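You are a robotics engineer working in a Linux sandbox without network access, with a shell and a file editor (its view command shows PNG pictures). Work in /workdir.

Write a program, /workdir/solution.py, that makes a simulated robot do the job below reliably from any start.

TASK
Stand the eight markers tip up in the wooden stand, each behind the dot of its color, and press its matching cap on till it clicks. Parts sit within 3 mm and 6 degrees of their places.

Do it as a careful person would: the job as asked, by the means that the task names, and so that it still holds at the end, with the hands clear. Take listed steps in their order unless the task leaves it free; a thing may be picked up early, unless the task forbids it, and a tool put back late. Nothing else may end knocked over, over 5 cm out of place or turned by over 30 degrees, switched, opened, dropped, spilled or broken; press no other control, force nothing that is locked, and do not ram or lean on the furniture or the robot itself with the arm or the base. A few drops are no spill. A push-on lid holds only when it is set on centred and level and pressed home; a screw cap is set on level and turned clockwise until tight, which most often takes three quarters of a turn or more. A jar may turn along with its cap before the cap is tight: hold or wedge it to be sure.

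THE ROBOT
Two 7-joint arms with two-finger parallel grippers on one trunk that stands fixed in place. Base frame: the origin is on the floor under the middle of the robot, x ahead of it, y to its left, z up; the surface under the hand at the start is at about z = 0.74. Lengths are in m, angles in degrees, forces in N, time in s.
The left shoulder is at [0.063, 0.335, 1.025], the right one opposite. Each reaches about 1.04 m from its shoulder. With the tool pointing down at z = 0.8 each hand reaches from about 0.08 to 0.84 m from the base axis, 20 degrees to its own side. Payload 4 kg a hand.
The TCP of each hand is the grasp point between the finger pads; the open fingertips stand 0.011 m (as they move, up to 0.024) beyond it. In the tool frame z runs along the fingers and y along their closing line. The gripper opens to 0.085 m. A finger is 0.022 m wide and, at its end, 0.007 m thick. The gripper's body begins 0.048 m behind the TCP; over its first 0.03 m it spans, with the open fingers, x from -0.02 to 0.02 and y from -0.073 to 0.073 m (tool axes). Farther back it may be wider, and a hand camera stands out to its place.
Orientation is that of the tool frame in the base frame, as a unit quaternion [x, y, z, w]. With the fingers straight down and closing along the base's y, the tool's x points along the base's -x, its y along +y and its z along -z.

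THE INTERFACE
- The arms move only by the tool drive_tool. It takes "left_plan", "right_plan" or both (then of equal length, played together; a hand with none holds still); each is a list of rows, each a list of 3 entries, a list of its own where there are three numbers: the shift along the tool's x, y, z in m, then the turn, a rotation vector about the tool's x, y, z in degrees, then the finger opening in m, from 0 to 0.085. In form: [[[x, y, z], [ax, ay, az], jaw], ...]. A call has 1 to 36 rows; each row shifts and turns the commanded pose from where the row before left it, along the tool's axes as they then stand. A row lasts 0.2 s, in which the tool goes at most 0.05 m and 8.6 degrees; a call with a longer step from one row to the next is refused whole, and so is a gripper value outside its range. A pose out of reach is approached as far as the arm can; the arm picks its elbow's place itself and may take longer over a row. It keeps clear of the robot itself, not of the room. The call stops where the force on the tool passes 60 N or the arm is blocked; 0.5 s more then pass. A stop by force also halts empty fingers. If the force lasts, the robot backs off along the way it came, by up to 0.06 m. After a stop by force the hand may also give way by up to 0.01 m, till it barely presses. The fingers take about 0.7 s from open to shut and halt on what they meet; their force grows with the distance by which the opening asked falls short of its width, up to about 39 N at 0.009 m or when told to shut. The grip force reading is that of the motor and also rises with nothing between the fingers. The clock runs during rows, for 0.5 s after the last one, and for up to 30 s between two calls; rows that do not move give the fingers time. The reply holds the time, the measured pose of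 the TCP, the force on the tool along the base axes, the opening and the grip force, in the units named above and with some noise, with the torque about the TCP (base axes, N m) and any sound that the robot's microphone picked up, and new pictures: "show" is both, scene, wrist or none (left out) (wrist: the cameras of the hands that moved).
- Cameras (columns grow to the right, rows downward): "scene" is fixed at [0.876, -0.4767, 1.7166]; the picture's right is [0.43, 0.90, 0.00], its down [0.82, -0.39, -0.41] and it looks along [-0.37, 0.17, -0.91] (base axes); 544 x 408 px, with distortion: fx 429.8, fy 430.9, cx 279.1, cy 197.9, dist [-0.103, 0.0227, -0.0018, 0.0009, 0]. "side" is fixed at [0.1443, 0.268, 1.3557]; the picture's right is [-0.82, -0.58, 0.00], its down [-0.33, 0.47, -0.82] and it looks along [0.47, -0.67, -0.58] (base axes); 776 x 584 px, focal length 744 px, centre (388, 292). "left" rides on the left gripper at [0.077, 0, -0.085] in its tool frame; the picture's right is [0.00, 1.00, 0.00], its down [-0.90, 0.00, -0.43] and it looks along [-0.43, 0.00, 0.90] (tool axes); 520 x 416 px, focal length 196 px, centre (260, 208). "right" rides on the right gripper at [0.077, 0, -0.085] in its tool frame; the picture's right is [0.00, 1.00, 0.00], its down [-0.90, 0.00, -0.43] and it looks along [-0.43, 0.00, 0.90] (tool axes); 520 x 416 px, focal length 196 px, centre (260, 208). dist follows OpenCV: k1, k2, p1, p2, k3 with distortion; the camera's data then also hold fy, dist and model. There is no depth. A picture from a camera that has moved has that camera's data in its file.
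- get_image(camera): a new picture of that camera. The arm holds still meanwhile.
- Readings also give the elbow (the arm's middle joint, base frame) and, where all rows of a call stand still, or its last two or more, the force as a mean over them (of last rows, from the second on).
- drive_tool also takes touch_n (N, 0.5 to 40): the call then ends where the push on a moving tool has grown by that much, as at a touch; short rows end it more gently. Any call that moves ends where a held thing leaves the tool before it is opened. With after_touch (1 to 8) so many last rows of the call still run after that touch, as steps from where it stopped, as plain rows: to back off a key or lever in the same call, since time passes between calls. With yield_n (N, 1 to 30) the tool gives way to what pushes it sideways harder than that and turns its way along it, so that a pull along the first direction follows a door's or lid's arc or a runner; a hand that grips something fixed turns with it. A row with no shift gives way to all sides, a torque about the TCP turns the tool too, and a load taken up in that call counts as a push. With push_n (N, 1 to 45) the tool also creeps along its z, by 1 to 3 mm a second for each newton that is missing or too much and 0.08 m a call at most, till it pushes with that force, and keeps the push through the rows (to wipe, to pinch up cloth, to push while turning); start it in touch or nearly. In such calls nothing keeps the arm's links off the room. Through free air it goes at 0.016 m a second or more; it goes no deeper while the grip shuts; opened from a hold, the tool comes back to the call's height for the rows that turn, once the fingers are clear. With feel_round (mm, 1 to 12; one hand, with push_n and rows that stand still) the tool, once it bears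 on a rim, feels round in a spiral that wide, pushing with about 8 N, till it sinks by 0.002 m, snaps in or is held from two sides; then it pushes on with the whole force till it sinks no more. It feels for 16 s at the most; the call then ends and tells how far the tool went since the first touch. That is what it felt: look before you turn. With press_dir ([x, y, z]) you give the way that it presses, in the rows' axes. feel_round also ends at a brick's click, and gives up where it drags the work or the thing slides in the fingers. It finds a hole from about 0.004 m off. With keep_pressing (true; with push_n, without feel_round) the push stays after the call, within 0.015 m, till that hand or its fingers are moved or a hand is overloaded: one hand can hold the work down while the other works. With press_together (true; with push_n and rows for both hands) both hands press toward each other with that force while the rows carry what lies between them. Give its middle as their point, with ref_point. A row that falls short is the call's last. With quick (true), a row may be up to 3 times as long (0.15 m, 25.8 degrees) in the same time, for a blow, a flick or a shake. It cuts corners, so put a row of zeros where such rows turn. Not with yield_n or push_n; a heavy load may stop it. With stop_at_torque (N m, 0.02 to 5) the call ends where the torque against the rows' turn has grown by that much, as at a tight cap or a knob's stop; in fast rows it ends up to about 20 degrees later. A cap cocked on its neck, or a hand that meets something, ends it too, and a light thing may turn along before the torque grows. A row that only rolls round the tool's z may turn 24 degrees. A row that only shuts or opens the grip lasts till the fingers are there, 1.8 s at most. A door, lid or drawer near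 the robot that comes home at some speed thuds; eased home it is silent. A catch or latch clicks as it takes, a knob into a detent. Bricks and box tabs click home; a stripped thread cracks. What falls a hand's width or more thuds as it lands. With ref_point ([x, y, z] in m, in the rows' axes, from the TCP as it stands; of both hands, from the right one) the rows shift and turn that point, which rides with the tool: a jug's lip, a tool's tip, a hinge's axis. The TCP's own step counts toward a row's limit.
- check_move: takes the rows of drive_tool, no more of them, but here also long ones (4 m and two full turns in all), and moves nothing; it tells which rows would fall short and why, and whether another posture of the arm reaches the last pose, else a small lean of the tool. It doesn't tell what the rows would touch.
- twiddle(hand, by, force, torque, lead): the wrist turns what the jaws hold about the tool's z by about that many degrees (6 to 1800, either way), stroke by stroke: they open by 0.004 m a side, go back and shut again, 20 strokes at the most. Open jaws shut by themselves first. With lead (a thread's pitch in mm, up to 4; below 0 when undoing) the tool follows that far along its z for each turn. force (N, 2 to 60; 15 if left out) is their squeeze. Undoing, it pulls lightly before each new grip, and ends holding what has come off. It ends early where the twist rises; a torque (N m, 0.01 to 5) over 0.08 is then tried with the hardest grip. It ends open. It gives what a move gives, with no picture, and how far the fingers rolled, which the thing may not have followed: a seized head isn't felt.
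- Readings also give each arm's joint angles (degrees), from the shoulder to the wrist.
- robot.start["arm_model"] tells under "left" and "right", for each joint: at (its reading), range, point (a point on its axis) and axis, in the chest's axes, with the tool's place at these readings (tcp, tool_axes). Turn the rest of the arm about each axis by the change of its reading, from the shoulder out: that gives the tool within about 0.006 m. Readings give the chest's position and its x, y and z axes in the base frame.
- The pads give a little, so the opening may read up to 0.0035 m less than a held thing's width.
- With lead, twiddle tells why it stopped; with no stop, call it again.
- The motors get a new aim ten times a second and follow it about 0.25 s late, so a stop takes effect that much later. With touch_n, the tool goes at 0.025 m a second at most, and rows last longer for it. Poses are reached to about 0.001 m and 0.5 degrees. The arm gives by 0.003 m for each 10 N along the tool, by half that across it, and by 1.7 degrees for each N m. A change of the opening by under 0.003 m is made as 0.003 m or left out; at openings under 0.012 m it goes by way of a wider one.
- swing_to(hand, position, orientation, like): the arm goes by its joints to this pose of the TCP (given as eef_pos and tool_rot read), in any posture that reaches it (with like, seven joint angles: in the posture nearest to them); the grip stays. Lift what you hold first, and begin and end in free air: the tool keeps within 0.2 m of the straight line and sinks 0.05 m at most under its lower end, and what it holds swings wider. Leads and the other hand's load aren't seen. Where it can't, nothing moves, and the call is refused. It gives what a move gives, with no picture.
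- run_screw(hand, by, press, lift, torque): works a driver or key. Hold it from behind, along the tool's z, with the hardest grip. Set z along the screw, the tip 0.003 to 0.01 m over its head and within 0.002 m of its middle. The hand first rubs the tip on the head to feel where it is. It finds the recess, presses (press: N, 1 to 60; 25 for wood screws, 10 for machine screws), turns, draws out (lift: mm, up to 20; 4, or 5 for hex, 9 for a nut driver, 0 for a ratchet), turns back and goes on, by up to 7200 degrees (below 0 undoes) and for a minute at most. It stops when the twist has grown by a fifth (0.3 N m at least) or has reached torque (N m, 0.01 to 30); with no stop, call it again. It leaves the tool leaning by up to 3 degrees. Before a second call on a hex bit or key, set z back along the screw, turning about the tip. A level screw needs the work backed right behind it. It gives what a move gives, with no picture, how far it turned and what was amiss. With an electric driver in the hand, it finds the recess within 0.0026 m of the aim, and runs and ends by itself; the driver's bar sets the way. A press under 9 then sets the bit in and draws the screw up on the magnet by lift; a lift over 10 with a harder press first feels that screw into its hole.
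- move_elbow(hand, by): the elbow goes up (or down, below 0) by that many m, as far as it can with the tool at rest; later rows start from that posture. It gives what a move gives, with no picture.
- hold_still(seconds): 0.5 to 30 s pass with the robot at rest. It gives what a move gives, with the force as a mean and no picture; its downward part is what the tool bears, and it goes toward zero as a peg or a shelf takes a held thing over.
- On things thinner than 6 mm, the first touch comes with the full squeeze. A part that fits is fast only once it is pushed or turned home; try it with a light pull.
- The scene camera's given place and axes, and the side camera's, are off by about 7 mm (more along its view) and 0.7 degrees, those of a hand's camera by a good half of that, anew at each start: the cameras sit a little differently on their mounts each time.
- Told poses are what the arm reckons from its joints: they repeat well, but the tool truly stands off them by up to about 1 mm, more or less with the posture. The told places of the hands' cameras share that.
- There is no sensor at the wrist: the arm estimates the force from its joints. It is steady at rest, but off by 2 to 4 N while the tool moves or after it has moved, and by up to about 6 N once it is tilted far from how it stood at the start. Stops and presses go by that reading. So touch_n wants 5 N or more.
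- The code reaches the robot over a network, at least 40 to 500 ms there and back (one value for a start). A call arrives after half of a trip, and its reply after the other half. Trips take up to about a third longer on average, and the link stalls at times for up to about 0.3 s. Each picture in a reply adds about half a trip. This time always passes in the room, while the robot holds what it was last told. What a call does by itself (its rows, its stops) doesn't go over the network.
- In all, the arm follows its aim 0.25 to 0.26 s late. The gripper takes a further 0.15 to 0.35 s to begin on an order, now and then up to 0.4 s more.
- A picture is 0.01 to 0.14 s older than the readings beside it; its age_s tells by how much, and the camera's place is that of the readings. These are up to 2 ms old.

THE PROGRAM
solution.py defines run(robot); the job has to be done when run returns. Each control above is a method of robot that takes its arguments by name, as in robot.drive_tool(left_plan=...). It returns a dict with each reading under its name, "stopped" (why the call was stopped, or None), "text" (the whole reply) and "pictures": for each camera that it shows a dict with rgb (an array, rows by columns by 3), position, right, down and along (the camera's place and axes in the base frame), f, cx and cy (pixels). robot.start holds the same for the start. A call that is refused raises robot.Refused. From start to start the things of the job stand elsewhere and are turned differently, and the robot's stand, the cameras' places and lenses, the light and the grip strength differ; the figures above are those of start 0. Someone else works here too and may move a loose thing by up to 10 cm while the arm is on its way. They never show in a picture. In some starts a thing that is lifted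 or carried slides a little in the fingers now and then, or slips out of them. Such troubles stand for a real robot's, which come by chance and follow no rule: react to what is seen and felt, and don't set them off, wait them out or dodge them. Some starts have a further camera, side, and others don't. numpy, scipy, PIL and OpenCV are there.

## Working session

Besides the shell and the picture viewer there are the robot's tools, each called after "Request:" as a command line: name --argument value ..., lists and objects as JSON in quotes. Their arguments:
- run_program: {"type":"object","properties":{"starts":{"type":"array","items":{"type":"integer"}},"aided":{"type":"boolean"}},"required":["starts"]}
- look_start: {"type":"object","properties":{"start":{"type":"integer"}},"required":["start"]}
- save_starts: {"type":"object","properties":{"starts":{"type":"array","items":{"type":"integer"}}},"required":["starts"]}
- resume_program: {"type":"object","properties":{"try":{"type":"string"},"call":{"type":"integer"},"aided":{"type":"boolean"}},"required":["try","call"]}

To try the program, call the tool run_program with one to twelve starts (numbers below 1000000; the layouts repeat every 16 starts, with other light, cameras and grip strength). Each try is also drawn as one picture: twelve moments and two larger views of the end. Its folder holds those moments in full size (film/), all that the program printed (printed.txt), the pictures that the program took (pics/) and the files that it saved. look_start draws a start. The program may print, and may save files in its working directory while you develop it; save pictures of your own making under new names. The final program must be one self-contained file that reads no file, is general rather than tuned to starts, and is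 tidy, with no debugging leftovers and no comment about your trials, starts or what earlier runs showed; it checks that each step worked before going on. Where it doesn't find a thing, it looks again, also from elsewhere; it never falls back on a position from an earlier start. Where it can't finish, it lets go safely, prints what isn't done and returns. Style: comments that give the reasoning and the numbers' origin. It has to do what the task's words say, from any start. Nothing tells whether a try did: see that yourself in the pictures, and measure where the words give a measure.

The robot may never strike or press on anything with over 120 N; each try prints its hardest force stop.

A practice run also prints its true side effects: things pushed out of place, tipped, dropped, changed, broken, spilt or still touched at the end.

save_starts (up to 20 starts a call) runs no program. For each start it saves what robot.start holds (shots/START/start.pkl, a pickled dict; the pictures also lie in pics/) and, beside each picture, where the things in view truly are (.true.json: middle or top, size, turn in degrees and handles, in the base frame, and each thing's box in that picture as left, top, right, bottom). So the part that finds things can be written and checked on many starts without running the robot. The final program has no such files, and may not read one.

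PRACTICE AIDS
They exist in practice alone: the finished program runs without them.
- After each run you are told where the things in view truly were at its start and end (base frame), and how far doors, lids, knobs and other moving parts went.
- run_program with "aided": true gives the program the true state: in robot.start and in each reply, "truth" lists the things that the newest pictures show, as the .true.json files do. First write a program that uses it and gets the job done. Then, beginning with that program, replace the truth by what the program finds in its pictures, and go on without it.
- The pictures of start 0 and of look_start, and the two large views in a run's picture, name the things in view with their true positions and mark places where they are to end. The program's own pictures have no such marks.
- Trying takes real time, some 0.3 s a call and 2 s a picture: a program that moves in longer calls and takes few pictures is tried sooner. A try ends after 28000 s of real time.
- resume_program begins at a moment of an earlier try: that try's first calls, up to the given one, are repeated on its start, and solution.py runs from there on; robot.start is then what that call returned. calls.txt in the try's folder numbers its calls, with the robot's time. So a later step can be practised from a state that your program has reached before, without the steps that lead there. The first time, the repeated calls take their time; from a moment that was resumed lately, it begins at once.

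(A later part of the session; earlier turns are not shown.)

```bash
cd /workdir; wc -l src/*.py; wc -l runs/005_start0/trace.txt; cut -c1-210 runs/005_start0/trace.txt | head -130
```

```text
  1378 src/all.py
    74 src/dbg.py
   427 src/p1.py
   291 src/p2.py
   171 src/p3.py
   489 src/p4.py
  2830 total
2812 runs/005_start0/trace.txt
   go P([ 550. -700. 1000.] [90.  0.  0.]) -> None J[-26, 47, 31, 47, -22, 90, -42] t9.1
   go P([ 550. -515. 1000.] [90.  0.  0.]) -> None J[-2, 33, 33, 73, -18, 79, -55] t12.7
   go P([ 550. -330. 1000.] [90.  0.  0.]) -> None J[20, 28, 32, 81, -15, 75, -77] t16.4
   go P([ 550. -145. 1000.] [90.  0.  0.]) -> None J[38, 33, 31, 73, -16, 78, -98] t20.1
   go P([ 550.   40. 1000.] [90.  0.  0.]) -> None J[47, 47, 28, 47, -20, 90, -117] t23.7
   find_stand -> <wood stand [ 582.  -377.1  768.8] [1.    0.032 0.   ] q0.98> err [-3.  -2.1 -3.2] tilt 0 [View1,View2,View3,View4]
   go P([ 534.9 -377.1  831.1] [180. -10.   0.]) -> None J[-6, 33, 0, 108, -3, 29, 9] t31.4
   go P([ 582.  -315.5  816.8] [ 90. -25.   0.]) -> None J[42, 55, 49, 87, -17, 54, -87] t36.8
   go P([ 582.  -341.5  838.4] [90.  0.  0.]) -> None J[20, 44, 36, 88, -29, 57, -66] t40.2
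   go P([ 574.4 -384.7  846.2] [45. 35.  0.]) -> None J[-9, 38, 24, 110, -72, 50, -52] t44.7
   go P([ 617.6 -437.1  838.4] [0. 0. 0.]) -> None J[15, 55, 53, 78, -45, 69, -138] t49.1
   go P([ 617.6 -327.1  838.4] [0. 0. 0.]) -> None J[27, 54, 54, 80, -44, 68, -148] t52.4
   find -> <red marker [ 591.8 -107.7  760.5] [1.    0.001 0.003] q0.86> err [-1.2  0.3  0.5] tilt 90 [View1,View2,View3,View4][marker,red]
   find -> <orange marker [ 591.6 -610.4  760.3] [ 1.     0.002 -0.001] q0.93> err [-1.4  0.6  0.3] tilt 90 [View1,View2,View3,View4][marker,orange]
   find -> <yellow marker [591.9 -13.8 761. ] [ 1.    -0.004 -0.005] q0.81> err [-1.1  0.2  1. ] tilt 90 [View1,View2,View3,View4][marker,yellow]
   find -> <green marker [ 591.7 -154.5  760.1] [1.    0.001 0.   ] q0.91> err [-1.3  0.5  0.1] tilt 90 [View1,View2,View3,View4][marker,green]
   find -> <blue marker [ 591.7 -657.3  760. ] [1.    0.    0.002] q0.96> err [-1.3  0.7 -0. ] tilt 90 [View1,View2,View3,View4][marker,blue]
   find -> <purple marker [591.9 -60.8 760.2] [1.    0.001 0.004] q0.87> err [-1.1  0.2  0.2] tilt 90 [View1,View2,View3,View4][marker,purple]
   find -> <brown marker [ 591.7 -704.4  759.6] [1.    0.001 0.003] q0.82> err [-1.3  0.6 -0.4] tilt 90 [View1,View2,View3,View4][marker,brown]
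   find -> <black marker [ 591.7 -563.4  759.8] [ 1.    -0.001 -0.003] q0.88> err [-1.3  0.6 -0.2] tilt 90 [View1,View2,View3,View4][marker,black]
   find -> <red cap [ 716.4 -403.8  748.7] [-0.921 -0.389  0.   ] q0.85> err [-2.6  0.2 -0.3] tilt 90 [View1,View2,View3,View4][cap,red]
   find -> <orange cap [ 720.  -225.7  758.7] [0. 0. 1.] q0.95> err [-2.   0.3 -0.3] tilt 0 [View1,View2,View3,View4][cap,orange]
   find -> <yellow cap [ 709.2 -345.   758.7] [0. 0. 1.] q0.83> err [-1.8  1.  -0.3] tilt 0 [View1,View2,View3,View4][cap,yellow]
   find -> <green cap [ 722.1 -509.9  758.7] [0. 0. 1.] q0.86> err [-1.9  1.1 -0.3] tilt 0 [View1,View2,View3,View4][cap,green]
   find -> <blue cap [ 703.4 -307.5  758.7] [0. 0. 1.] q0.92> err [-1.6  0.5 -0.3] tilt 0 [View1,View2,View3,View4][cap,blue]
   find -> <purple cap [ 665.7 -491.8  748.7] [-0.789  0.615  0.   ] q0.95> err [-1.3  0.2 -0.3] tilt 90 [View1,View2,View3,View4][cap,purple]
   find -> <brown cap [ 681.3 -241.9  758.7] [0. 0. 1.] q0.98> err [-1.7  0.1 -0.3] tilt 0 [View1,View2,View3,View4][cap,brown]
   find -> <black cap [ 649.1 -420.8  758.7] [0. 0. 1.] q0.87>  [View1,View2,View3,View4][cap,black]
   read_table -> None [(array([ 0.78  , -0.188 ,  0.7397]), array([ 0.764 , -0.606 ,  0.7397])), (array([ 0.15  , -0.48  ,  0.7397]), array([ 0.15  , -0.796 ,  0.7397]))] table 0.7396733717519612 mount [-0.0027
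take #23 [cap,red]
   choose -> G(23,0,0) 
   go P([ 716.4 -403.8  820.2] [22.9  0.   0. ]) -> None J[10, 65, 48, 51, -43, 78, -132] t62.9
   find_stand -> <wood stand [ 584.8 -375.2  771.9] [0.999 0.033 0.   ] q0.95> err [-0.2 -0.2 -0.1] tilt 0 [View12]
   find -> <red cap [ 718.  -404.4  748.7] [-0.907 -0.422  0.   ] q0.77> err [-1.  -0.4 -0.3] tilt 90 [View12][cap,red]
      #30 t70.3 [0.7184, -0.404, 0.7643] F [-1.0, -1.6, -0.7] w 0.0316 
   lower_to P([ 718.  -404.4  765.2] [24.9  0.   0. ]) -> -0.0009 
put_down #32
   choose -> [[ 0.4467 -0.3909  0.7397],270,180] 
   go P([ 446.7 -391.4  819.5] [270.   -0.1   0. ]) -> None J[-19, 31, -14, 115, 12, 35, 87] t83.5
   grip View13 <red cap [ 0.5 -0.  15.8] [ 1.    -0.     0.002] q0.77> -> <red cap [ 0.  -0.2 16.9] [ 1.     0.    -0.019] q0.98> err [-0.9  0.4 -1.2] tilt 90
   find_stand -> <wood stand [ 584.3 -374.4  771.3] [0.999 0.032 0.   ] q0.97> err [-0.7  0.6 -0.7] tilt 0 [View13]
      #38 t88.4 [0.4469, -0.391, 0.7649] F [0.7, -1.5, 1.5] w 0.0183 
   lower_to P([ 446.9 -390.6  764.6] [270.    1.1   0. ]) -> 0.0003 
take #40 [cap,red]
find_mouth #40 [cap,red]
   go P([ 446.6 -418.4  847.7] [89.8 20.   0. ]) -> None J[-9, 35, 27, 107, -38, 60, -33] t98.7
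   find -> <red cap [ 448.1 -389.3  748. ] [-0.001  1.    -0.001] q0.97> err [-0.9  2.7 -1. ] tilt 90 [View14][cap,red]
   end_brightness -> 0.41144454 
   go P([ 447.1 -229.1  810.4] [ 89.8 -35.    0. ]) -> None J[66, 55, 50, 102, -9, 54, -109] t103.3
   find -> <red cap [ 448.8 -391.6  748. ] [-0.01   1.    -0.001] q0.88> err [-0.2  0.4 -1. ] tilt 90 [View15][cap,red]
   end_brightness -> 0.29022798 
      CHECK right hand would fall short: row 10, 11 (row 10: joint 4 at its end (1 is at the shoulder); short by 0.004 m and 4.0 degrees; another posture of the arm reaches the last pose)
   choose -> G(91,0,0) 
   go P([ 448.8 -391.6  819.5] [90.6  0.   0. ]) -> None J[11, 32, 29, 115, -24, 38, -57] t107.9
   find_stand -> <wood stand [ 584.2 -374.6  771.1] [0.999 0.033 0.   ] q0.99> err [-0.8  0.4 -0.9] tilt 0 [View16]
   find -> <red cap [ 448.2 -390.5  748. ] [ 0.001 -1.     0.001] q0.98> err [-0.8  1.5 -1. ] tilt 90 [View16][cap,red]
      #52 t115.3 [0.4485, -0.3906, 0.7646] F [0.0, -1.2, -0.7] w 0.0319 
   lower_to P([ 448.2 -390.5  764.5] [90.1  0.   0. ]) -> 0.0001 
put_down #54
   choose -> [[ 0.4467 -0.3909  0.7397],270,180] 
   go P([ 446.7 -390.8  820.3] [270.   -0.1   0. ]) -> None J[-25, 33, -23, 115, 20, 36, 80] t126.0
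   grip View17 <red cap [-0.1  0.  16.6] [ 1.    -0.     0.002] q0.98> -> <red cap [ 0.3 -0.3 16.2] [1.    0.    0.004] q0.87> err [-0.3 -0.9 -0.3] tilt 90
   find_stand -> <wood stand [ 584.1 -374.6  771.2] [0.999 0.033 0.   ] q0.97> err [-0.9  0.4 -0.8] tilt 0 [View17]
      #61 t133.0 [0.4468, -0.3909, 0.7648] F [0.7, -0.4, 2.1] w 0.0177 
   lower_to P([ 446.9 -391.3  763.9] [270.   -0.2   0. ]) -> 0.0009 
take #63 [cap,red]
   choose -> G(90,-45,6) 
   go P([ 446.6 -376.2  820.9] [ 89.8 -45.    0. ]) -> None J[22, 44, -2, 111, -129, -60, 25] t143.7
   find_stand -> <wood stand [ 583.9 -375.4  771.4] [0.999 0.033 0.   ] q0.98> err [-1.1 -0.4 -0.6] tilt 0 [View18]
   find -> <red cap [ 446.  -390.7  748.6] [0.002 1.    0.006] q0.95> err [-1.  -0.7 -0.4] tilt 90 [View18][cap,red]
      #70 t150.9 [0.4463, -0.3757, 0.766] F [-1.4, -2.9, -2.6] w 0.0316 
   lower_to P([ 446.  -376.5  765.9] [ 89.9 -45.    0. ]) -> 0.0001 
put_down #72
   choose -> [[ 0.41   -0.6236  0.7397],90,90] 
   go P([ 410.  -641.1  828.6] [90.  44.9  0. ]) -> None J[-77, 75, -59, 60, -159, -95, 121] t161.8
   grip View19 <red cap [-1.8  0.  22.9] [-0.706  0.    -0.708] q0.95> -> <red cap [-1.4  0.  21.9] [-0.713  0.    -0.701] q0.91> err [-0.5  0.9 -0.5] tilt 1
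      #79 t168.8 [0.4102, -0.6404, 0.7735] F [1.7, -0.1, 1.7] w 0.018 
   lower_to P([ 410.  -640.3  772. ] [90.  45.5  0. ]) -> 0.0015 
   boxed_in <red cap [ 410.  -623.8  759.1] [0.006 0.003 1.   ] q0.91> -> False 
   boxed_in <orange cap [ 720.  -225.7  758.7] [0. 0. 1.] q0.95> -> False 
   boxed_in <yellow cap [ 709.2 -345.   758.7] [0. 0. 1.] q0.83> -> False 
   boxed_in <green cap [ 722.1 -509.9  758.7] [0. 0. 1.] q0.86> -> False 
   boxed_in <blue cap [ 703.4 -307.5  758.7] [0. 0. 1.] q0.92> -> False 
take #81 [cap,purple]
   choose -> G(142,0,0) 
   go P([ 665.7 -491.8  820.2] [142.1   0.    0. ]) -> None J[-36, 66, -57, 60, -128, -77, 130] t179.2
   find -> <purple cap [ 665.9 -491.8  748.7] [-0.797  0.604  0.   ] q0.77> err [-1.1  0.2 -0.3] tilt 90 [View20][cap,purple]
      #88 t186.3 [0.6667, -0.4908, 0.7654] F [1.5, -0.8, -0.4] w 0.0319 
   lower_to P([ 665.9 -491.8  765.2] [142.8   0.    0. ]) -> 0.0002 
put_down #90
   choose -> [[ 0.4467 -0.4103  0.7397],90,0] 
   go P([ 446.7 -410.3  820.6] [90.  -0.1  0. ]) -> None J[-45, 42, -50, 113, -136, -47, 60] t193.6
   grip View21 <purple cap [-0.1  0.  16.9] [-1.    -0.    -0.002] q0.77> -> <purple cap [-0.1  0.2 17.6] [-1.    0.    0.01] q0.98> err [-1.6 -0.3 -0.6] tilt 90
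   find_stand -> <wood stand [ 583.7 -374.4  771. ] [0.999 0.034 0.   ] q0.99> err [-1.3  0.6 -1. ] tilt 0 [View21]
      #97 t200.5 [0.4473, -0.4107, 0.7658] F [-0.6, -1.1, 2.4] w 0.0183 
   lower_to P([ 446.9 -410.6  765.3] [90.   0.6  0. ]) -> 0.0005 
take #99 [cap,purple]
find_mouth #99 [cap,purple]
   go P([ 447.2 -437.6  847.9] [90.2 20.   0. ]) -> None J[-66, 52, -63, 103, -149, -56, 84] t206.5
   find -> <purple cap [ 455.4 -409.8  748.2] [ 0.007  1.    -0.002] q0.89> err [-1.6  0.2 -0.8] tilt 90 [View22][cap,purple]
   end_brightness -> 0.17847852 
   go P([ 446.6 -248.3  810.6] [ 90.2 -35.    0. ]) -> None J[13, 50, -33, 102, -127, -74, 15] t211.0
   find -> <purple cap [ 456.1 -412.5  748.2] [ 0.003  1.    -0.002] q0.96> err [-0.9 -2.5 -0.8] tilt 90 [View23][cap,purple]
   end_brightness -> 0.4854109 
   choose -> G(90,-45,6) 
   go P([ 456.2 -398.3  820.5] [ 89.9 -45.    0. ]) -> None J[4, 48, -25, 110, -117, -72, 17] t214.8
   find_stand -> <wood stand [ 584.3 -375.1  771.4] [0.999 0.034 0.   ] q0.99> err [-0.7 -0.1 -0.6] tilt 0 [View24]
   find -> <purple cap [ 455.7 -411.1  748.2] [-0.007  1.    -0.002] q0.92> err [-1.3 -1.1 -0.8] tilt 90 [View24][cap,purple]
      #108 t220.1 [0.4556, -0.3971, 0.7658] F [-2.5, -1.5, -0.9] w 0.0319 
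   lower_to P([ 455.6 -396.9  765.5] [ 90.4 -45.    0. ]) -> 0.0003 
put_down #110
   choose -> [[ 0.4467 -0.5461  0.7397],90,90] 
   go P([ 446.7 -563.7  827.6] [90.  44.7  0. ]) -> None J[-76, 76, -66, 72, -156, -85, 110] t227.9
   grip View25 <purple cap [-2.7 -0.  22.3] [-0.703 -0.    -0.711] q0.92> -> <purple cap [-1.1  0.1 20.8] [-0.697  0.    -0.717] q0.98> err [-0.7 -0.5  0.1] tilt 0
      #117 t234.7 [0.447, -0.5617, 0.7731] F [1.2, -0.1, 3.9] w 0.0183 
   lower_to P([ 446.7 -561.3  771.8] [90.  44.2  0. ]) -> 0.0013 
   boxed_in <purple cap [ 446.7 -546.5  758.9] [0.006 0.002 1.   ] q0.98> -> False 
   boxed_in <brown cap [ 681.3 -241.9  758.7] [0. 0. 1.] q0.98> -> False 
   boxed_in <black cap [ 649.1 -420.8  758.7] [0. 0. 1.] q0.87> -> False 
take #119 [marker,red]
   choose -> G(180,0,-3) 
   go P([ 588.8 -107.7  833. ] [180.1   0.    0. ]) -> None J[-5, 65, -67, 74, -121, -77, 120] t243.3
   find_stand -> <wood stand [ 584.8 -375.1  772.2] [0.999 0.036 0.   ] q0.93> err [-0.2 -0.1  0.2] tilt 0 [View26]
   find -> <red marker [ 592.4 -108.4  760.9] [1.    0.002 0.023] q0.89> err [-0.6 -0.4  0.9] tilt 90 [View26][marker,red]
      #126 t250.6 [0.5898, -0.1077, 0.7788] F [-0.7, -1.0, 0.5] w 0.0325 
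   lower_to P([ 589.4 -108.4  778.3] [180.1   0.    0. ]) -> 0.0005 
put_down #128
      CHECK right hand would fall short: row 12, 13, 14, 15, 17, 19 (row 12: joint 6, 7 at its end (1 is at the shoulder); short by 0.022 m and 6.0 degrees; another posture of the arm reaches the last pose)
      CHECK right hand would fall short: row 13, 14, 15, 18 (row 13: joint 6, 7 at its end (1 is at the shoulder); short by 0.017 m and 6.0 degrees; another posture of the arm reaches the last pose)
      CHECK right hand would fall short: row 13, 14, 15, 18 (row 13: joint 6, 7 at its end (1 is at the shoulder); short by 0.013 m and 4.0 degrees; another posture of the arm reaches the last pose)
```

```bash
cd /workdir && wc -l src/*.py && cat build.sh
```

```text
  1378 src/all.py
    74 src/dbg.py
   427 src/p1.py
   291 src/p2.py
   171 src/p3.py
   489 src/p4.py
  2830 total
#!/bin/sh
# build.sh [final]
cd /workdir; cat src/p1.py src/p2.py src/p3.py src/p4.py > src/all.py
if [ "$1" = final ]; then cp src/all.py solution.py; else cat src/all.py src/dbg.py $1 > solution.py; fi
python3 -m py_compile solution.py && rm -rf __pycache__ && wc -l src/all.py
```

```bash
cd /workdir && cat src/p1.py
```

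```text
"""Stand eight markers tip up in their stand and press the matching caps on.

The right arm does the work and sees through the camera on its gripper. Every step is
"look, act, check", so a thing that was moved or lost is simply looked for again.

A marker lies flat, and the table keeps a level hand from it. So it is taken from above, laid
on a free spot, taken again with the hand leaning 45 degrees one way, and stands upright once
the hand leans 45 degrees the other way. A lying cap is stood on its mouth in the same manner.

Lengths are in m, angles in degrees, forces in N; MM marks numbers given in millimetres.
"""
import functools
from dataclasses import dataclass, replace

import cv2
import numpy as np
from scipy.optimize import linear_sum_assignment
from scipy.spatial.transform import Rotation

MM = 0.001
X, Y, UP = np.eye(3)

# ---------------------------------------------------------------- the parts
# All sizes are measured on the parts, in close pictures and between the jaws.
TABLE_Z = 0.74                          # as given; refined by the stand's measured height
STAND_HALF = np.array([32, 152]) * MM   # half the width and half the length of the block
STAND_HEIGHT = 32 * MM
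HOLE_ROW, DOT_ROW = 8 * MM, -17 * MM    # the two rows, off the block's centre line
SLOTS = (np.arange(8) - 3.5) * 36 * MM  # places along the rows
HOLE_RADIUS, DOT_RADIUS = 8.25 * MM, 7.8 * MM
HOLE_DEPTH = 26 * MM
HALF_LENGTH = {'marker': 61 * MM, 'cap': 19 * MM}
RADIUS = {'marker': 8 * MM, 'cap': 9 * MM}
NECK_RADIUS = 5.5 * MM
CAP_SEAT = 53 * MM                      # from a marker's middle to that of its cap, pressed home
# A marker's bands from its rear to its tip: from, to (off the middle), radius, is it white.
BANDS = [(-61 * MM, -46.7 * MM, 7.8 * MM, False), (-46.7 * MM, -20.4 * MM, 8 * MM, True),
         (-20.4 * MM, 11.2 * MM, 7.8 * MM, False), (11.2 * MM, 34.4 * MM, 8 * MM, True),
         (37 * MM, 48 * MM, NECK_RADIUS, False)]

# The paints as a camera shows them once the brightest white reads WHITE in all channels.
WHITE = 222
PAINTS = {'red': (177, 48, 45), 'orange': (193, 93, 32), 'yellow': (200, 167, 36),
          'green': (48, 127, 61), 'blue': (42, 69, 153), 'purple': (101, 59, 140),
          'brown': (83, 54, 40), 'black': (41, 38, 36)}
WOOD = (205, 178, 134)


def unit(v):
    return v / np.maximum(np.linalg.norm(v, axis=-1, keepdims=True), 1e-12)


def level(heading):
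    """The level direction with this heading."""
    return np.array([np.cos(np.radians(heading)), np.sin(np.radians(heading)), 0.0])


def heading_of(v):
    return np.degrees(np.arctan2(v[1], v[0]))


def angle_between(a, b):
    return np.degrees(np.arccos(np.clip(a @ b, -1, 1)))


@dataclass
class Thing:
    """A marker or cap: its middle, and its axis toward the end that has to be up.
    The stand: the middle of its top, and the direction from the dots to the holes."""
    kind: str
    colour: str
    pos: np.ndarray
    axis: np.ndarray
    quality: float = 0.0                # share of its outline that the pictures confirmed

    def at(self, along, across=0.0):
        """Points along the axis and (for level things) to the left of it."""
        return (self.pos + np.multiply.outer(along, self.axis)
                + np.multiply.outer(across, np.cross(UP, self.axis)))

    def carried(self, origin, axes):
        """The same thing in the base frame, if so far it was given in this frame."""
        return replace(self, pos=origin + axes @ self.pos, axis=axes @ self.axis)

    def seen_from(self, origin, axes):
        return replace(self, pos=(self.pos - origin) @ axes, axis=self.axis @ axes)

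    @property
    def lying(self):
        return abs(self.axis[2]) < 0.7


# ---------------------------------------------------------------- colours and pictures
class Palette:
    """Tells how much a pixel looks like each paint, under this light and in this camera."""
    LEVELS = 44                         # steps of the look-up table, about the size of the grain
    LOW, HIGH = np.log(25), np.log(330)  # logarithms turn shade into a shift; 25 damps dark grain

    def __init__(self, pictures):
        # Nothing on the table reflects more blue than white paint and paper do, and most of
        # what the camera sees past the fingers is the table itself.
        pixels = np.vstack([cv2.blur(p, (3, 3))[:220].reshape(-1, 3) for p in pictures])
        low, high = np.percentile(pixels[:, 2], [98.5, 99.7])
        white = np.median(pixels[(pixels[:, 2] >= low) & (pixels[:, 2] <= high)], axis=0)
        self.gain = (WHITE / white).astype(np.float32)
        self.table = np.median(pixels, axis=0) * self.gain
        # name: colour, least and most light on it (as linear factors), most gloss
        kinds = {name: (rgb, 0.12, 1.7, 0.05) for name, rgb in PAINTS.items()}
        kinds.update(white=((WHITE,) * 3, 0.5, 1.4, 0), wood=(WOOD, 0.4, 1.7, 0.05),
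                     table=(self.table, 0.3, 1.5, 0))
        steps = np.linspace(self.LOW, self.HIGH, self.LEVELS)
        grid = np.stack(np.meshgrid(steps, steps, steps, indexing='ij'), -1).reshape(-1, 3)
        gaps = {}
        for name, (rgb, least, most, gloss) in kinds.items():
            light, sheen = np.meshgrid(np.geomspace(least, most, 16), np.linspace(0, 1, 5) ** 2)
            linear = light.reshape(-1, 1) * ((np.array(rgb) / 255) ** 2.2
                                             + gloss * sheen.reshape(-1, 1))
            shades = np.log(255 * linear ** (1 / 2.2) + 25)
            gaps[name] = ((shades ** 2).sum(1) - 2 * grid @ shades.T).min(1) + (grid ** 2).sum(1)
        nearest = np.min(list(gaps.values()), axis=0)
        self.tables = {name: np.exp(-(gap - nearest) / 0.012 - nearest / 0.12).astype(np.float32)
                       for name, gap in gaps.items()}

    def like(self, rgb, name):
        """0 to 1 for each of these raw pixels."""
        place = (np.log(np.maximum(rgb, 0) * self.gain + 25) - self.LOW) / (self.HIGH - self.LOW)
        r, g, b = np.moveaxis(np.rint(np.minimum(place, 1) * (self.LEVELS - 1)).astype(int), -1, 0)
        return self.tables[name][(r * self.LEVELS + g) * self.LEVELS + b]


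def finger_length(opening):
    """How far the fingertips stand beyond the TCP: they swing on an arc, from 24 mm when
    nearly shut to 11 mm when wide open."""
    return np.interp(opening, [0.03, 0.04, 0.06, 0.085], [24, 22, 18.5, 11]) * MM


def tool_pose(reply, hand='right'):
    return np.array(reply[hand + '_eef_pos']), Rotation.from_quat(reply[hand + '_tool_rot']).as_matrix()


class View:
    """One picture of the right hand's camera, taken at rest."""

    def __init__(self, reply, mount):
        picture = reply['pictures']['right']
        self.rgb = np.asarray(picture['rgb'], np.float32)
        self.focal = picture['f']
        self.centre = np.array([picture['cx'], picture['cy']]) - 0.5    # pixel centres are whole
        told = np.stack([picture['right'], picture['down'], picture['along']], axis=1)
        self.told = np.array(picture['position']), Rotation.from_matrix(told).as_matrix()
        self.tool = tool_pose(reply)
        self.opening = reply['right_gripper_width']
        self.remount(mount)

    def remount(self, mount):
        """mount: the shift and turn (rad) by which the camera sits off its told place."""
        self.origin = self.told[0] + self.told[1] @ mount[:3]
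        self.axes = self.told[1] @ Rotation.from_rotvec(mount[3:]).as_matrix()

    def project(self, points):
        local = (points - self.origin) @ self.axes
        return self.centre + self.focal * local[..., :2] / np.maximum(local[..., 2:], 1e-4)

    def sample(self, pixels, image=None, how=cv2.INTER_LINEAR):
        pixels = np.clip(pixels, -9, 9999).astype(np.float32)
        return cv2.remap(self.rgb if image is None else image, pixels, None, how)

    def clear(self, covers=(), margin=3):
        """The mask of the pixels that neither the hand nor these markers and caps cover."""
        tips = [[11 * MM, side * self.opening / 2, finger_length(self.opening)] for side in (-1, 1)]
        (left, top), (right, _) = self.project(self.tool[0] + np.array(tips) @ self.tool[1].T)
        rows, columns = np.indices(self.rgb.shape[:2])
        outward = np.maximum(left - columns, columns - right)
        # A fingertip is 18 px wide; from there its links slope away to the picture's corners.
        # The palm fills the picture from 100 rows below the tips.
        hand = (outward > -margin) & (rows > top - margin + 0.6 * np.maximum(outward - 18, 0))
        mask = np.uint8(~hand & (rows < top + 100))
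        for thing in covers:
            balls = thing.at(np.linspace(-1, 1, 13) * HALF_LENGTH[thing.kind])
            for ball, pixel in zip(balls, self.project(balls)):
                depth = (ball - self.origin) @ self.axes[:, 2]
                if depth > 0.02:
                    size = 1.3 * RADIUS[thing.kind] * self.focal * np.linalg.norm(ball - self.origin)
                    cv2.circle(mask, np.rint(pixel).astype(int).tolist(), int(size / depth ** 2) + 1, 0, -1)
        mask[:2] = mask[:, :2] = mask[:, -2:] = 0
        return mask

    def shows(self, points, mask):
        return self.sample(self.project(points).reshape(1, -1, 2), mask, cv2.INTER_NEAREST)[0] > 0


# ---------------------------------------------------------------- fitting outlines to edges
def stand_outline(stand):
    """Pieces of outline: points, tangents, directions away from the paint, the paint."""
    left = np.cross(UP, stand.axis)
    ring = np.array([level(a) for a in range(0, 360, 24)])
    pieces = [(middle + radius * ring, np.cross(UP, ring), -ring, 'wood')
              for row, radius in ((HOLE_ROW, HOLE_RADIUS), (DOT_ROW, DOT_RADIUS))
              for middle in stand.at(row, SLOTS)]
    for side in (-1, 1):
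        pieces.append((stand.at(side * STAND_HALF[0], np.linspace(-0.95, 0.95, 24) * STAND_HALF[1]),
                       left, side * stand.axis, 'wood'))
        pieces.append((stand.at(np.linspace(-0.8, 0.8, 8) * STAND_HALF[0], side * STAND_HALF[1]),
                       stand.axis, side * left, 'wood'))
    return pieces


def round_outline(thing, eye):
    """The same for a marker or cap, as seen from eye."""
    axis, half, radius = thing.axis, HALF_LENGTH[thing.kind], RADIUS[thing.kind]
    height = (eye - thing.pos) @ axis
    offset = eye - thing.at(height)
    front = unit(offset + 1e-9)
    grazing = np.arccos(min(1.0, radius / max(np.linalg.norm(offset), 1e-6)))

    def radial(angles):
        return np.outer(np.cos(angles), front) + np.outer(np.sin(angles), np.cross(axis, front))

    def sides(start, end, r, paint):
        places = np.arange(start + 3 * MM, end - 2 * MM, 4 * MM)
        return [(thing.at(places) + r * out, axis, out, paint)
                for out in radial([-grazing, grazing]) if grazing > 0.8]

    def border(place, r, way, spread):
        out = radial(np.linspace(-spread, spread, 7) * grazing)
        return thing.at(place) + r * out, np.cross(axis, out), way * axis, thing.colour

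    def rim(way):
        # An end that faces the eye shows its far arc against the background, else its near one.
        start, end = (grazing, 2 * np.pi - grazing) if way * height > half else (-grazing, grazing)
        out = radial(np.linspace(start, end, 2 + int(3.3 * (end - start)))[1:-1])
        return thing.at(way * (half - 0.4 * MM)) + (radius - 0.7 * MM) * out, np.cross(axis, out), out + way * axis, thing.colour

    if thing.kind == 'cap':
        return sides(-half, half, radius - 0.4 * MM, thing.colour) + [rim(-1), rim(1)]
    pieces = [rim(-1)]
    for start, end, r, white in BANDS:
        pieces += sides(start, end, r, 'white' if white else thing.colour)
        if white:
            pieces.append(border(start, r, 1, 0.6))
    pieces.append(border(BANDS[2][0], radius, -1, 0.6))
    # Seen from behind, the shoulder hides the foot of the neck.
    shoulder, neck = BANDS[3][1], BANDS[4][0]
    pieces.append(border(neck, NECK_RADIUS, -1, 0.35) if height > neck + 0.1 else border(shoulder, radius, -1, 0.35))
    return pieces


def outline(thing, eye):
    pieces = stand_outline(thing) if thing.kind == 'stand' else round_outline(thing, eye)
    return (*(np.vstack([np.broadcast_to(p[k], p[0].shape) for p in pieces]) for k in range(3)),
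            np.array([p[3] for p in pieces for _ in p[0]]))


def find_edges(thing, view, mask, palette, reach):
    """Seeks each visible point of the outline within reach (px) along its normal. Returns the
    points, their normals, how far off the edges lie, and how well these suit the paint."""
    points, tangents, outward, paints = outline(thing, view.origin)
    keep = view.shows(points, mask)
    if not keep.any():
        return np.zeros((0, 3)), np.zeros((0, 2)), np.zeros(0), np.zeros(0)
    points, tangents, outward, paints = points[keep], tangents[keep], outward[keep], paints[keep]
    pixels = view.project(points)
    normals = unit(view.project(points + 1e-4 * tangents) - pixels)[:, ::-1] * [1, -1]
    normals *= np.sign(((view.project(points + 1e-4 * outward) - pixels) * normals).sum(1))[:, None]
    # Profiles in half pixels. An edge is a peak of the colour's slope; of several, that one
    # counts which has the paint 2 px inside it and something else 2 px outside.
    steps = np.arange(-2 * reach - 4, 2 * reach + 5) / 2
    profile = view.sample(pixels[:, None] + steps[:, None] * normals[:, None], how=cv2.INTER_CUBIC)
    like = np.zeros(profile.shape[:2])
    for paint in set(paints):
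        like[paints == paint] = palette.like(profile[paints == paint], paint)
    slope = np.linalg.norm(profile[:, 3:] + profile[:, 2:-1] - profile[:, 1:-2] - profile[:, :-3], axis=-1)
    slope = (slope[:, 1:] + slope[:, :-1]) / 2
    before, here, after = slope[:, 1:-3], slope[:, 2:-2], slope[:, 3:-1]
    suits = like[:, :-8] * (1 - like[:, 8:])
    peak = (here >= before) & (here > after) & (here > 12)
    best = np.arange(len(points)), (peak * np.sqrt(here) * (0.1 + suits)).argmax(1)
    bend = np.minimum(before[best] - 2 * here[best] + after[best], -1e-6)
    off = steps[4:-4][best[1]] + np.clip(0.25 * (before[best] - after[best]) / bend, -0.25, 0.25)
    return points, normals, off, peak[best] * (0.1 + 0.9 * suits[best])


def shifts(*vectors):
    """Freedoms for a fit. Each is as long as the error that is to be expected along it."""
    return [np.r_[v, 0, 0, 0] for v in vectors]


def turns(*vectors):
    return [np.r_[0, 0, 0, np.radians(v)] for v in vectors]


def fit(thing, views, palette, freedoms, covers=(), reach=8, mount=None):
    """Moves the thing along its freedoms till its outline lies on the pictures' edges.
    If mount is given, it is refined too, in place."""
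    own = np.array(freedoms)
    # A hand's camera is said to sit some 4 mm and 0.4 degrees off its told place.
    slack = np.zeros((0, 6)) if mount is None else np.diag([4 * MM] * 3 + [np.radians(0.4)] * 3)
    moved = np.zeros(len(own) + len(slack))
    masks = [view.clear(covers, 3 if mount is None else 14) for view in views]
    for span in [reach, reach, (reach + 2) // 2, (reach + 2) // 2, 3, 2, 2]:
        rows, offs, weights = [], [], []
        for view, mask in zip(views, masks):
            points, normals, off, suits = find_edges(thing, view, mask, palette, span)
            speeds = [f[:3] + np.cross(f[3:], points - thing.pos) for f in own]
            speeds += [-view.axes @ f[:3] - np.cross(view.axes @ f[3:], points - view.origin) for f in slack]
            pixels = view.project(points)
            rows.append(np.transpose([((view.project(points + 1e-3 * s) - pixels) * normals).sum(1) * 1e3
                                      for s in speeds]))
            offs.append(off)
            weights.append(suits)
        rows, offs, weights = np.vstack(rows), np.concatenate(offs), np.concatenate(weights)
        if len(offs) < 8:
            return replace(thing, quality=0.0)
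        step = np.zeros(len(moved))
        for scale in np.geomspace(span, max(0.4, span / 6), 6):   # ever stricter with outliers
            weighted = rows.T * weights / (1 + ((offs - rows @ step) / scale) ** 2)
            step = np.linalg.solve(weighted @ rows + np.eye(len(step)), weighted @ offs - moved)
        moved += step
        twist = step[:len(own)] @ own
        thing = replace(thing, pos=thing.pos + twist[:3], axis=Rotation.from_rotvec(twist[3:]).apply(thing.axis))
        if mount is not None:
            mount += step[len(own):] @ slack
            for view in views:
                view.remount(mount)
    # A scrap of outline proves little, however well it fits.
    wanted = max(len(offs), len(outline(thing, views[0].origin)[0]) / 3)
    return replace(thing, quality=float(weights @ (abs(offs - rows @ step) < 1.0) / wanted))


# ---------------------------------------------------------------- searching the table
class Chart:
    """The views, laid out on a level plane as seen from above. Each cell is taken from the
    view that looks at it most steeply."""
    CELL = 2 * MM

    def __init__(self, views, palette, height, corners, covers=(), margin=3):
        self.palette, self.height, self.low = palette, height, np.array(corners[0][:2])
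        xs, ys = (np.arange(corners[0][k], corners[1][k], self.CELL) for k in range(2))
        self.points = np.stack(np.meshgrid(xs, ys, [height]), axis=-1)[:, :, 0]
        self.rgb = np.zeros(self.points.shape, np.float32)
        steepest = np.zeros(self.points.shape[:2])
        for view in views:
            pixels = view.project(self.points)
            steep = unit(view.origin - self.points)[..., 2]
            steep *= view.sample(pixels, view.clear(covers, margin), cv2.INTER_NEAREST)
            better = steep > steepest
            self.rgb[better], steepest[better] = view.sample(pixels)[better], steep[better]
        self.seen = steepest > 0

    def like(self, name, blur=3 * MM):
        """The map of a paint; where nothing was seen, it is undecided."""
        like = np.where(self.seen, self.palette.like(self.rgb, name), np.float32(0.25))
        return cv2.GaussianBlur(like, (0, 0), blur / self.CELL)

    def best_places(self, probes, headings, count):
        """probes: (map, along, across) of a pattern. Returns up to count separate places with
        their direction, where the maps under the probes are highest together."""
        logs = {id(p[0]): np.log(np.maximum(p[0], 0) + 0.1) for p in probes}  # 0.1 forgives a miss
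        border = int(max(np.hypot(p[1], p[2]) for p in probes) / self.CELL) + 2
        logs = {key: np.pad(log, border, constant_values=-1.5) for key, log in logs.items()}
        rows, columns = self.seen.shape
        top, turn = np.full((rows, columns), -np.inf), np.zeros((rows, columns))
        for heading in headings:
            total = np.zeros((rows, columns), np.float32)
            for layer, along, across in probes:
                dx, dy, _ = (along * level(heading) + across * level(heading + 90)) / self.CELL
                column, row = border + round(dx), border + round(dy)
                total += logs[id(layer)][row:row + rows, column:column + columns]
            turn[total > top] = heading
            top = np.maximum(top, total)
        places = []
        for _ in range(count):
            cell = np.unravel_index(top.argmax(), top.shape)
            places.append((self.points[cell], level(turn[cell])))
            top[np.linalg.norm(self.points - self.points[cell], axis=-1) < 20 * MM] = -np.inf
        return places

    def stands(self):
        wood = self.like('wood', 2 * MM)
        other = 1 - wood
        probes = [(other, row, slot) for row in (HOLE_ROW, DOT_ROW) for slot in SLOTS]
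        probes += [(wood, row, slot) for row in (HOLE_ROW, DOT_ROW) for slot in SLOTS[1:] - 18 * MM]
        probes += [(wood, 24 * MM, slot) for slot in SLOTS]
        probes += [(wood, row, end) for row in (-22 * MM, 22 * MM) for end in (-0.144, 0.144)]
        return [Thing('stand', 'wood', pos, axis) for pos, axis in self.best_places(probes, range(0, 360, 2), 2)]

    def markers(self, colour):
        paint, white = self.like(colour, 2 * MM), self.like('white', 2 * MM)
        probes = [(paint, s * MM, 0) for s in (-54, -13, -4, 5, 43)]
        probes += [(white, s * MM, 0) for s in (-40, -27, 19, 29)]
        other = 1 - white
        probes += [(other, s * MM, side * 14 * MM) for s in (-33, 24) for side in (-1, 1)]
        # The white bands look alike from both ends, about a point 6 mm behind the middle.
        return [Thing('marker', colour, pos + (way - 1) * 6 * MM * axis, way * axis)
                for pos, axis in self.best_places(probes, range(0, 360, 4), 2) for way in (1, -1)]

    def cap_spots(self, colour):
        """Blots of this colour and of a cap's size, with bare table around them."""
        paint, table = self.like(colour, 4 * MM), self.like('table')
        probes = [(paint, 0, 0)] * 6 + [(table, *level(a)[:2] * 27 * MM) for a in range(0, 360, 45)]
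        return [pos for pos, _ in self.best_places(probes, [0], 3)]

    def sheets(self):
        """The lower edges (two points each) of the big white sheets that lean on easels."""
        logs = np.log(cv2.blur(self.rgb, (3, 3)) * self.palette.gain + 25)
        tint, table = logs - logs.mean(-1, keepdims=True), np.log(self.palette.table + 25)
        paper = np.linalg.norm(tint, axis=-1) < np.linalg.norm(tint - table + table.mean(), axis=-1)
        paper = np.uint8(paper & self.seen & (self.like('white') > 0.4))
        paper = cv2.morphologyEx(paper, cv2.MORPH_OPEN, np.ones((4, 4), np.uint8))
        edges = []
        for contour in cv2.findContours(paper, cv2.RETR_EXTERNAL, cv2.CHAIN_APPROX_SIMPLE)[0]:
            if cv2.contourArea(contour) * self.CELL ** 2 < 0.01:    # less than 10 by 10 cm
                continue
            corners = cv2.approxPolyDP(cv2.convexHull(contour), 3, True)[:, 0] * self.CELL + self.low
            # The hull runs anticlockwise, so its edge toward the robot is the one running to -y.
            start, end = max(zip(corners, np.roll(corners, -1, axis=0)), key=lambda e: e[0][1] - e[1][1])
            edges.append((np.r_[start, self.height], np.r_[end, self.height]))
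        return edges

    def distances(self, mask):
        """From each cell to the nearest cell of the mask."""
        return cv2.distanceTransform(np.uint8(~mask), cv2.DIST_L2, 5) * self.CELL

    def read(self, layer, points):
        cells = np.rint((points[..., :2] - self.low) / self.CELL).astype(int)
        cells = np.clip(cells, 0, np.array(layer.shape[::-1]) - 1)
        return layer[cells[..., 1], cells[..., 0]]
```

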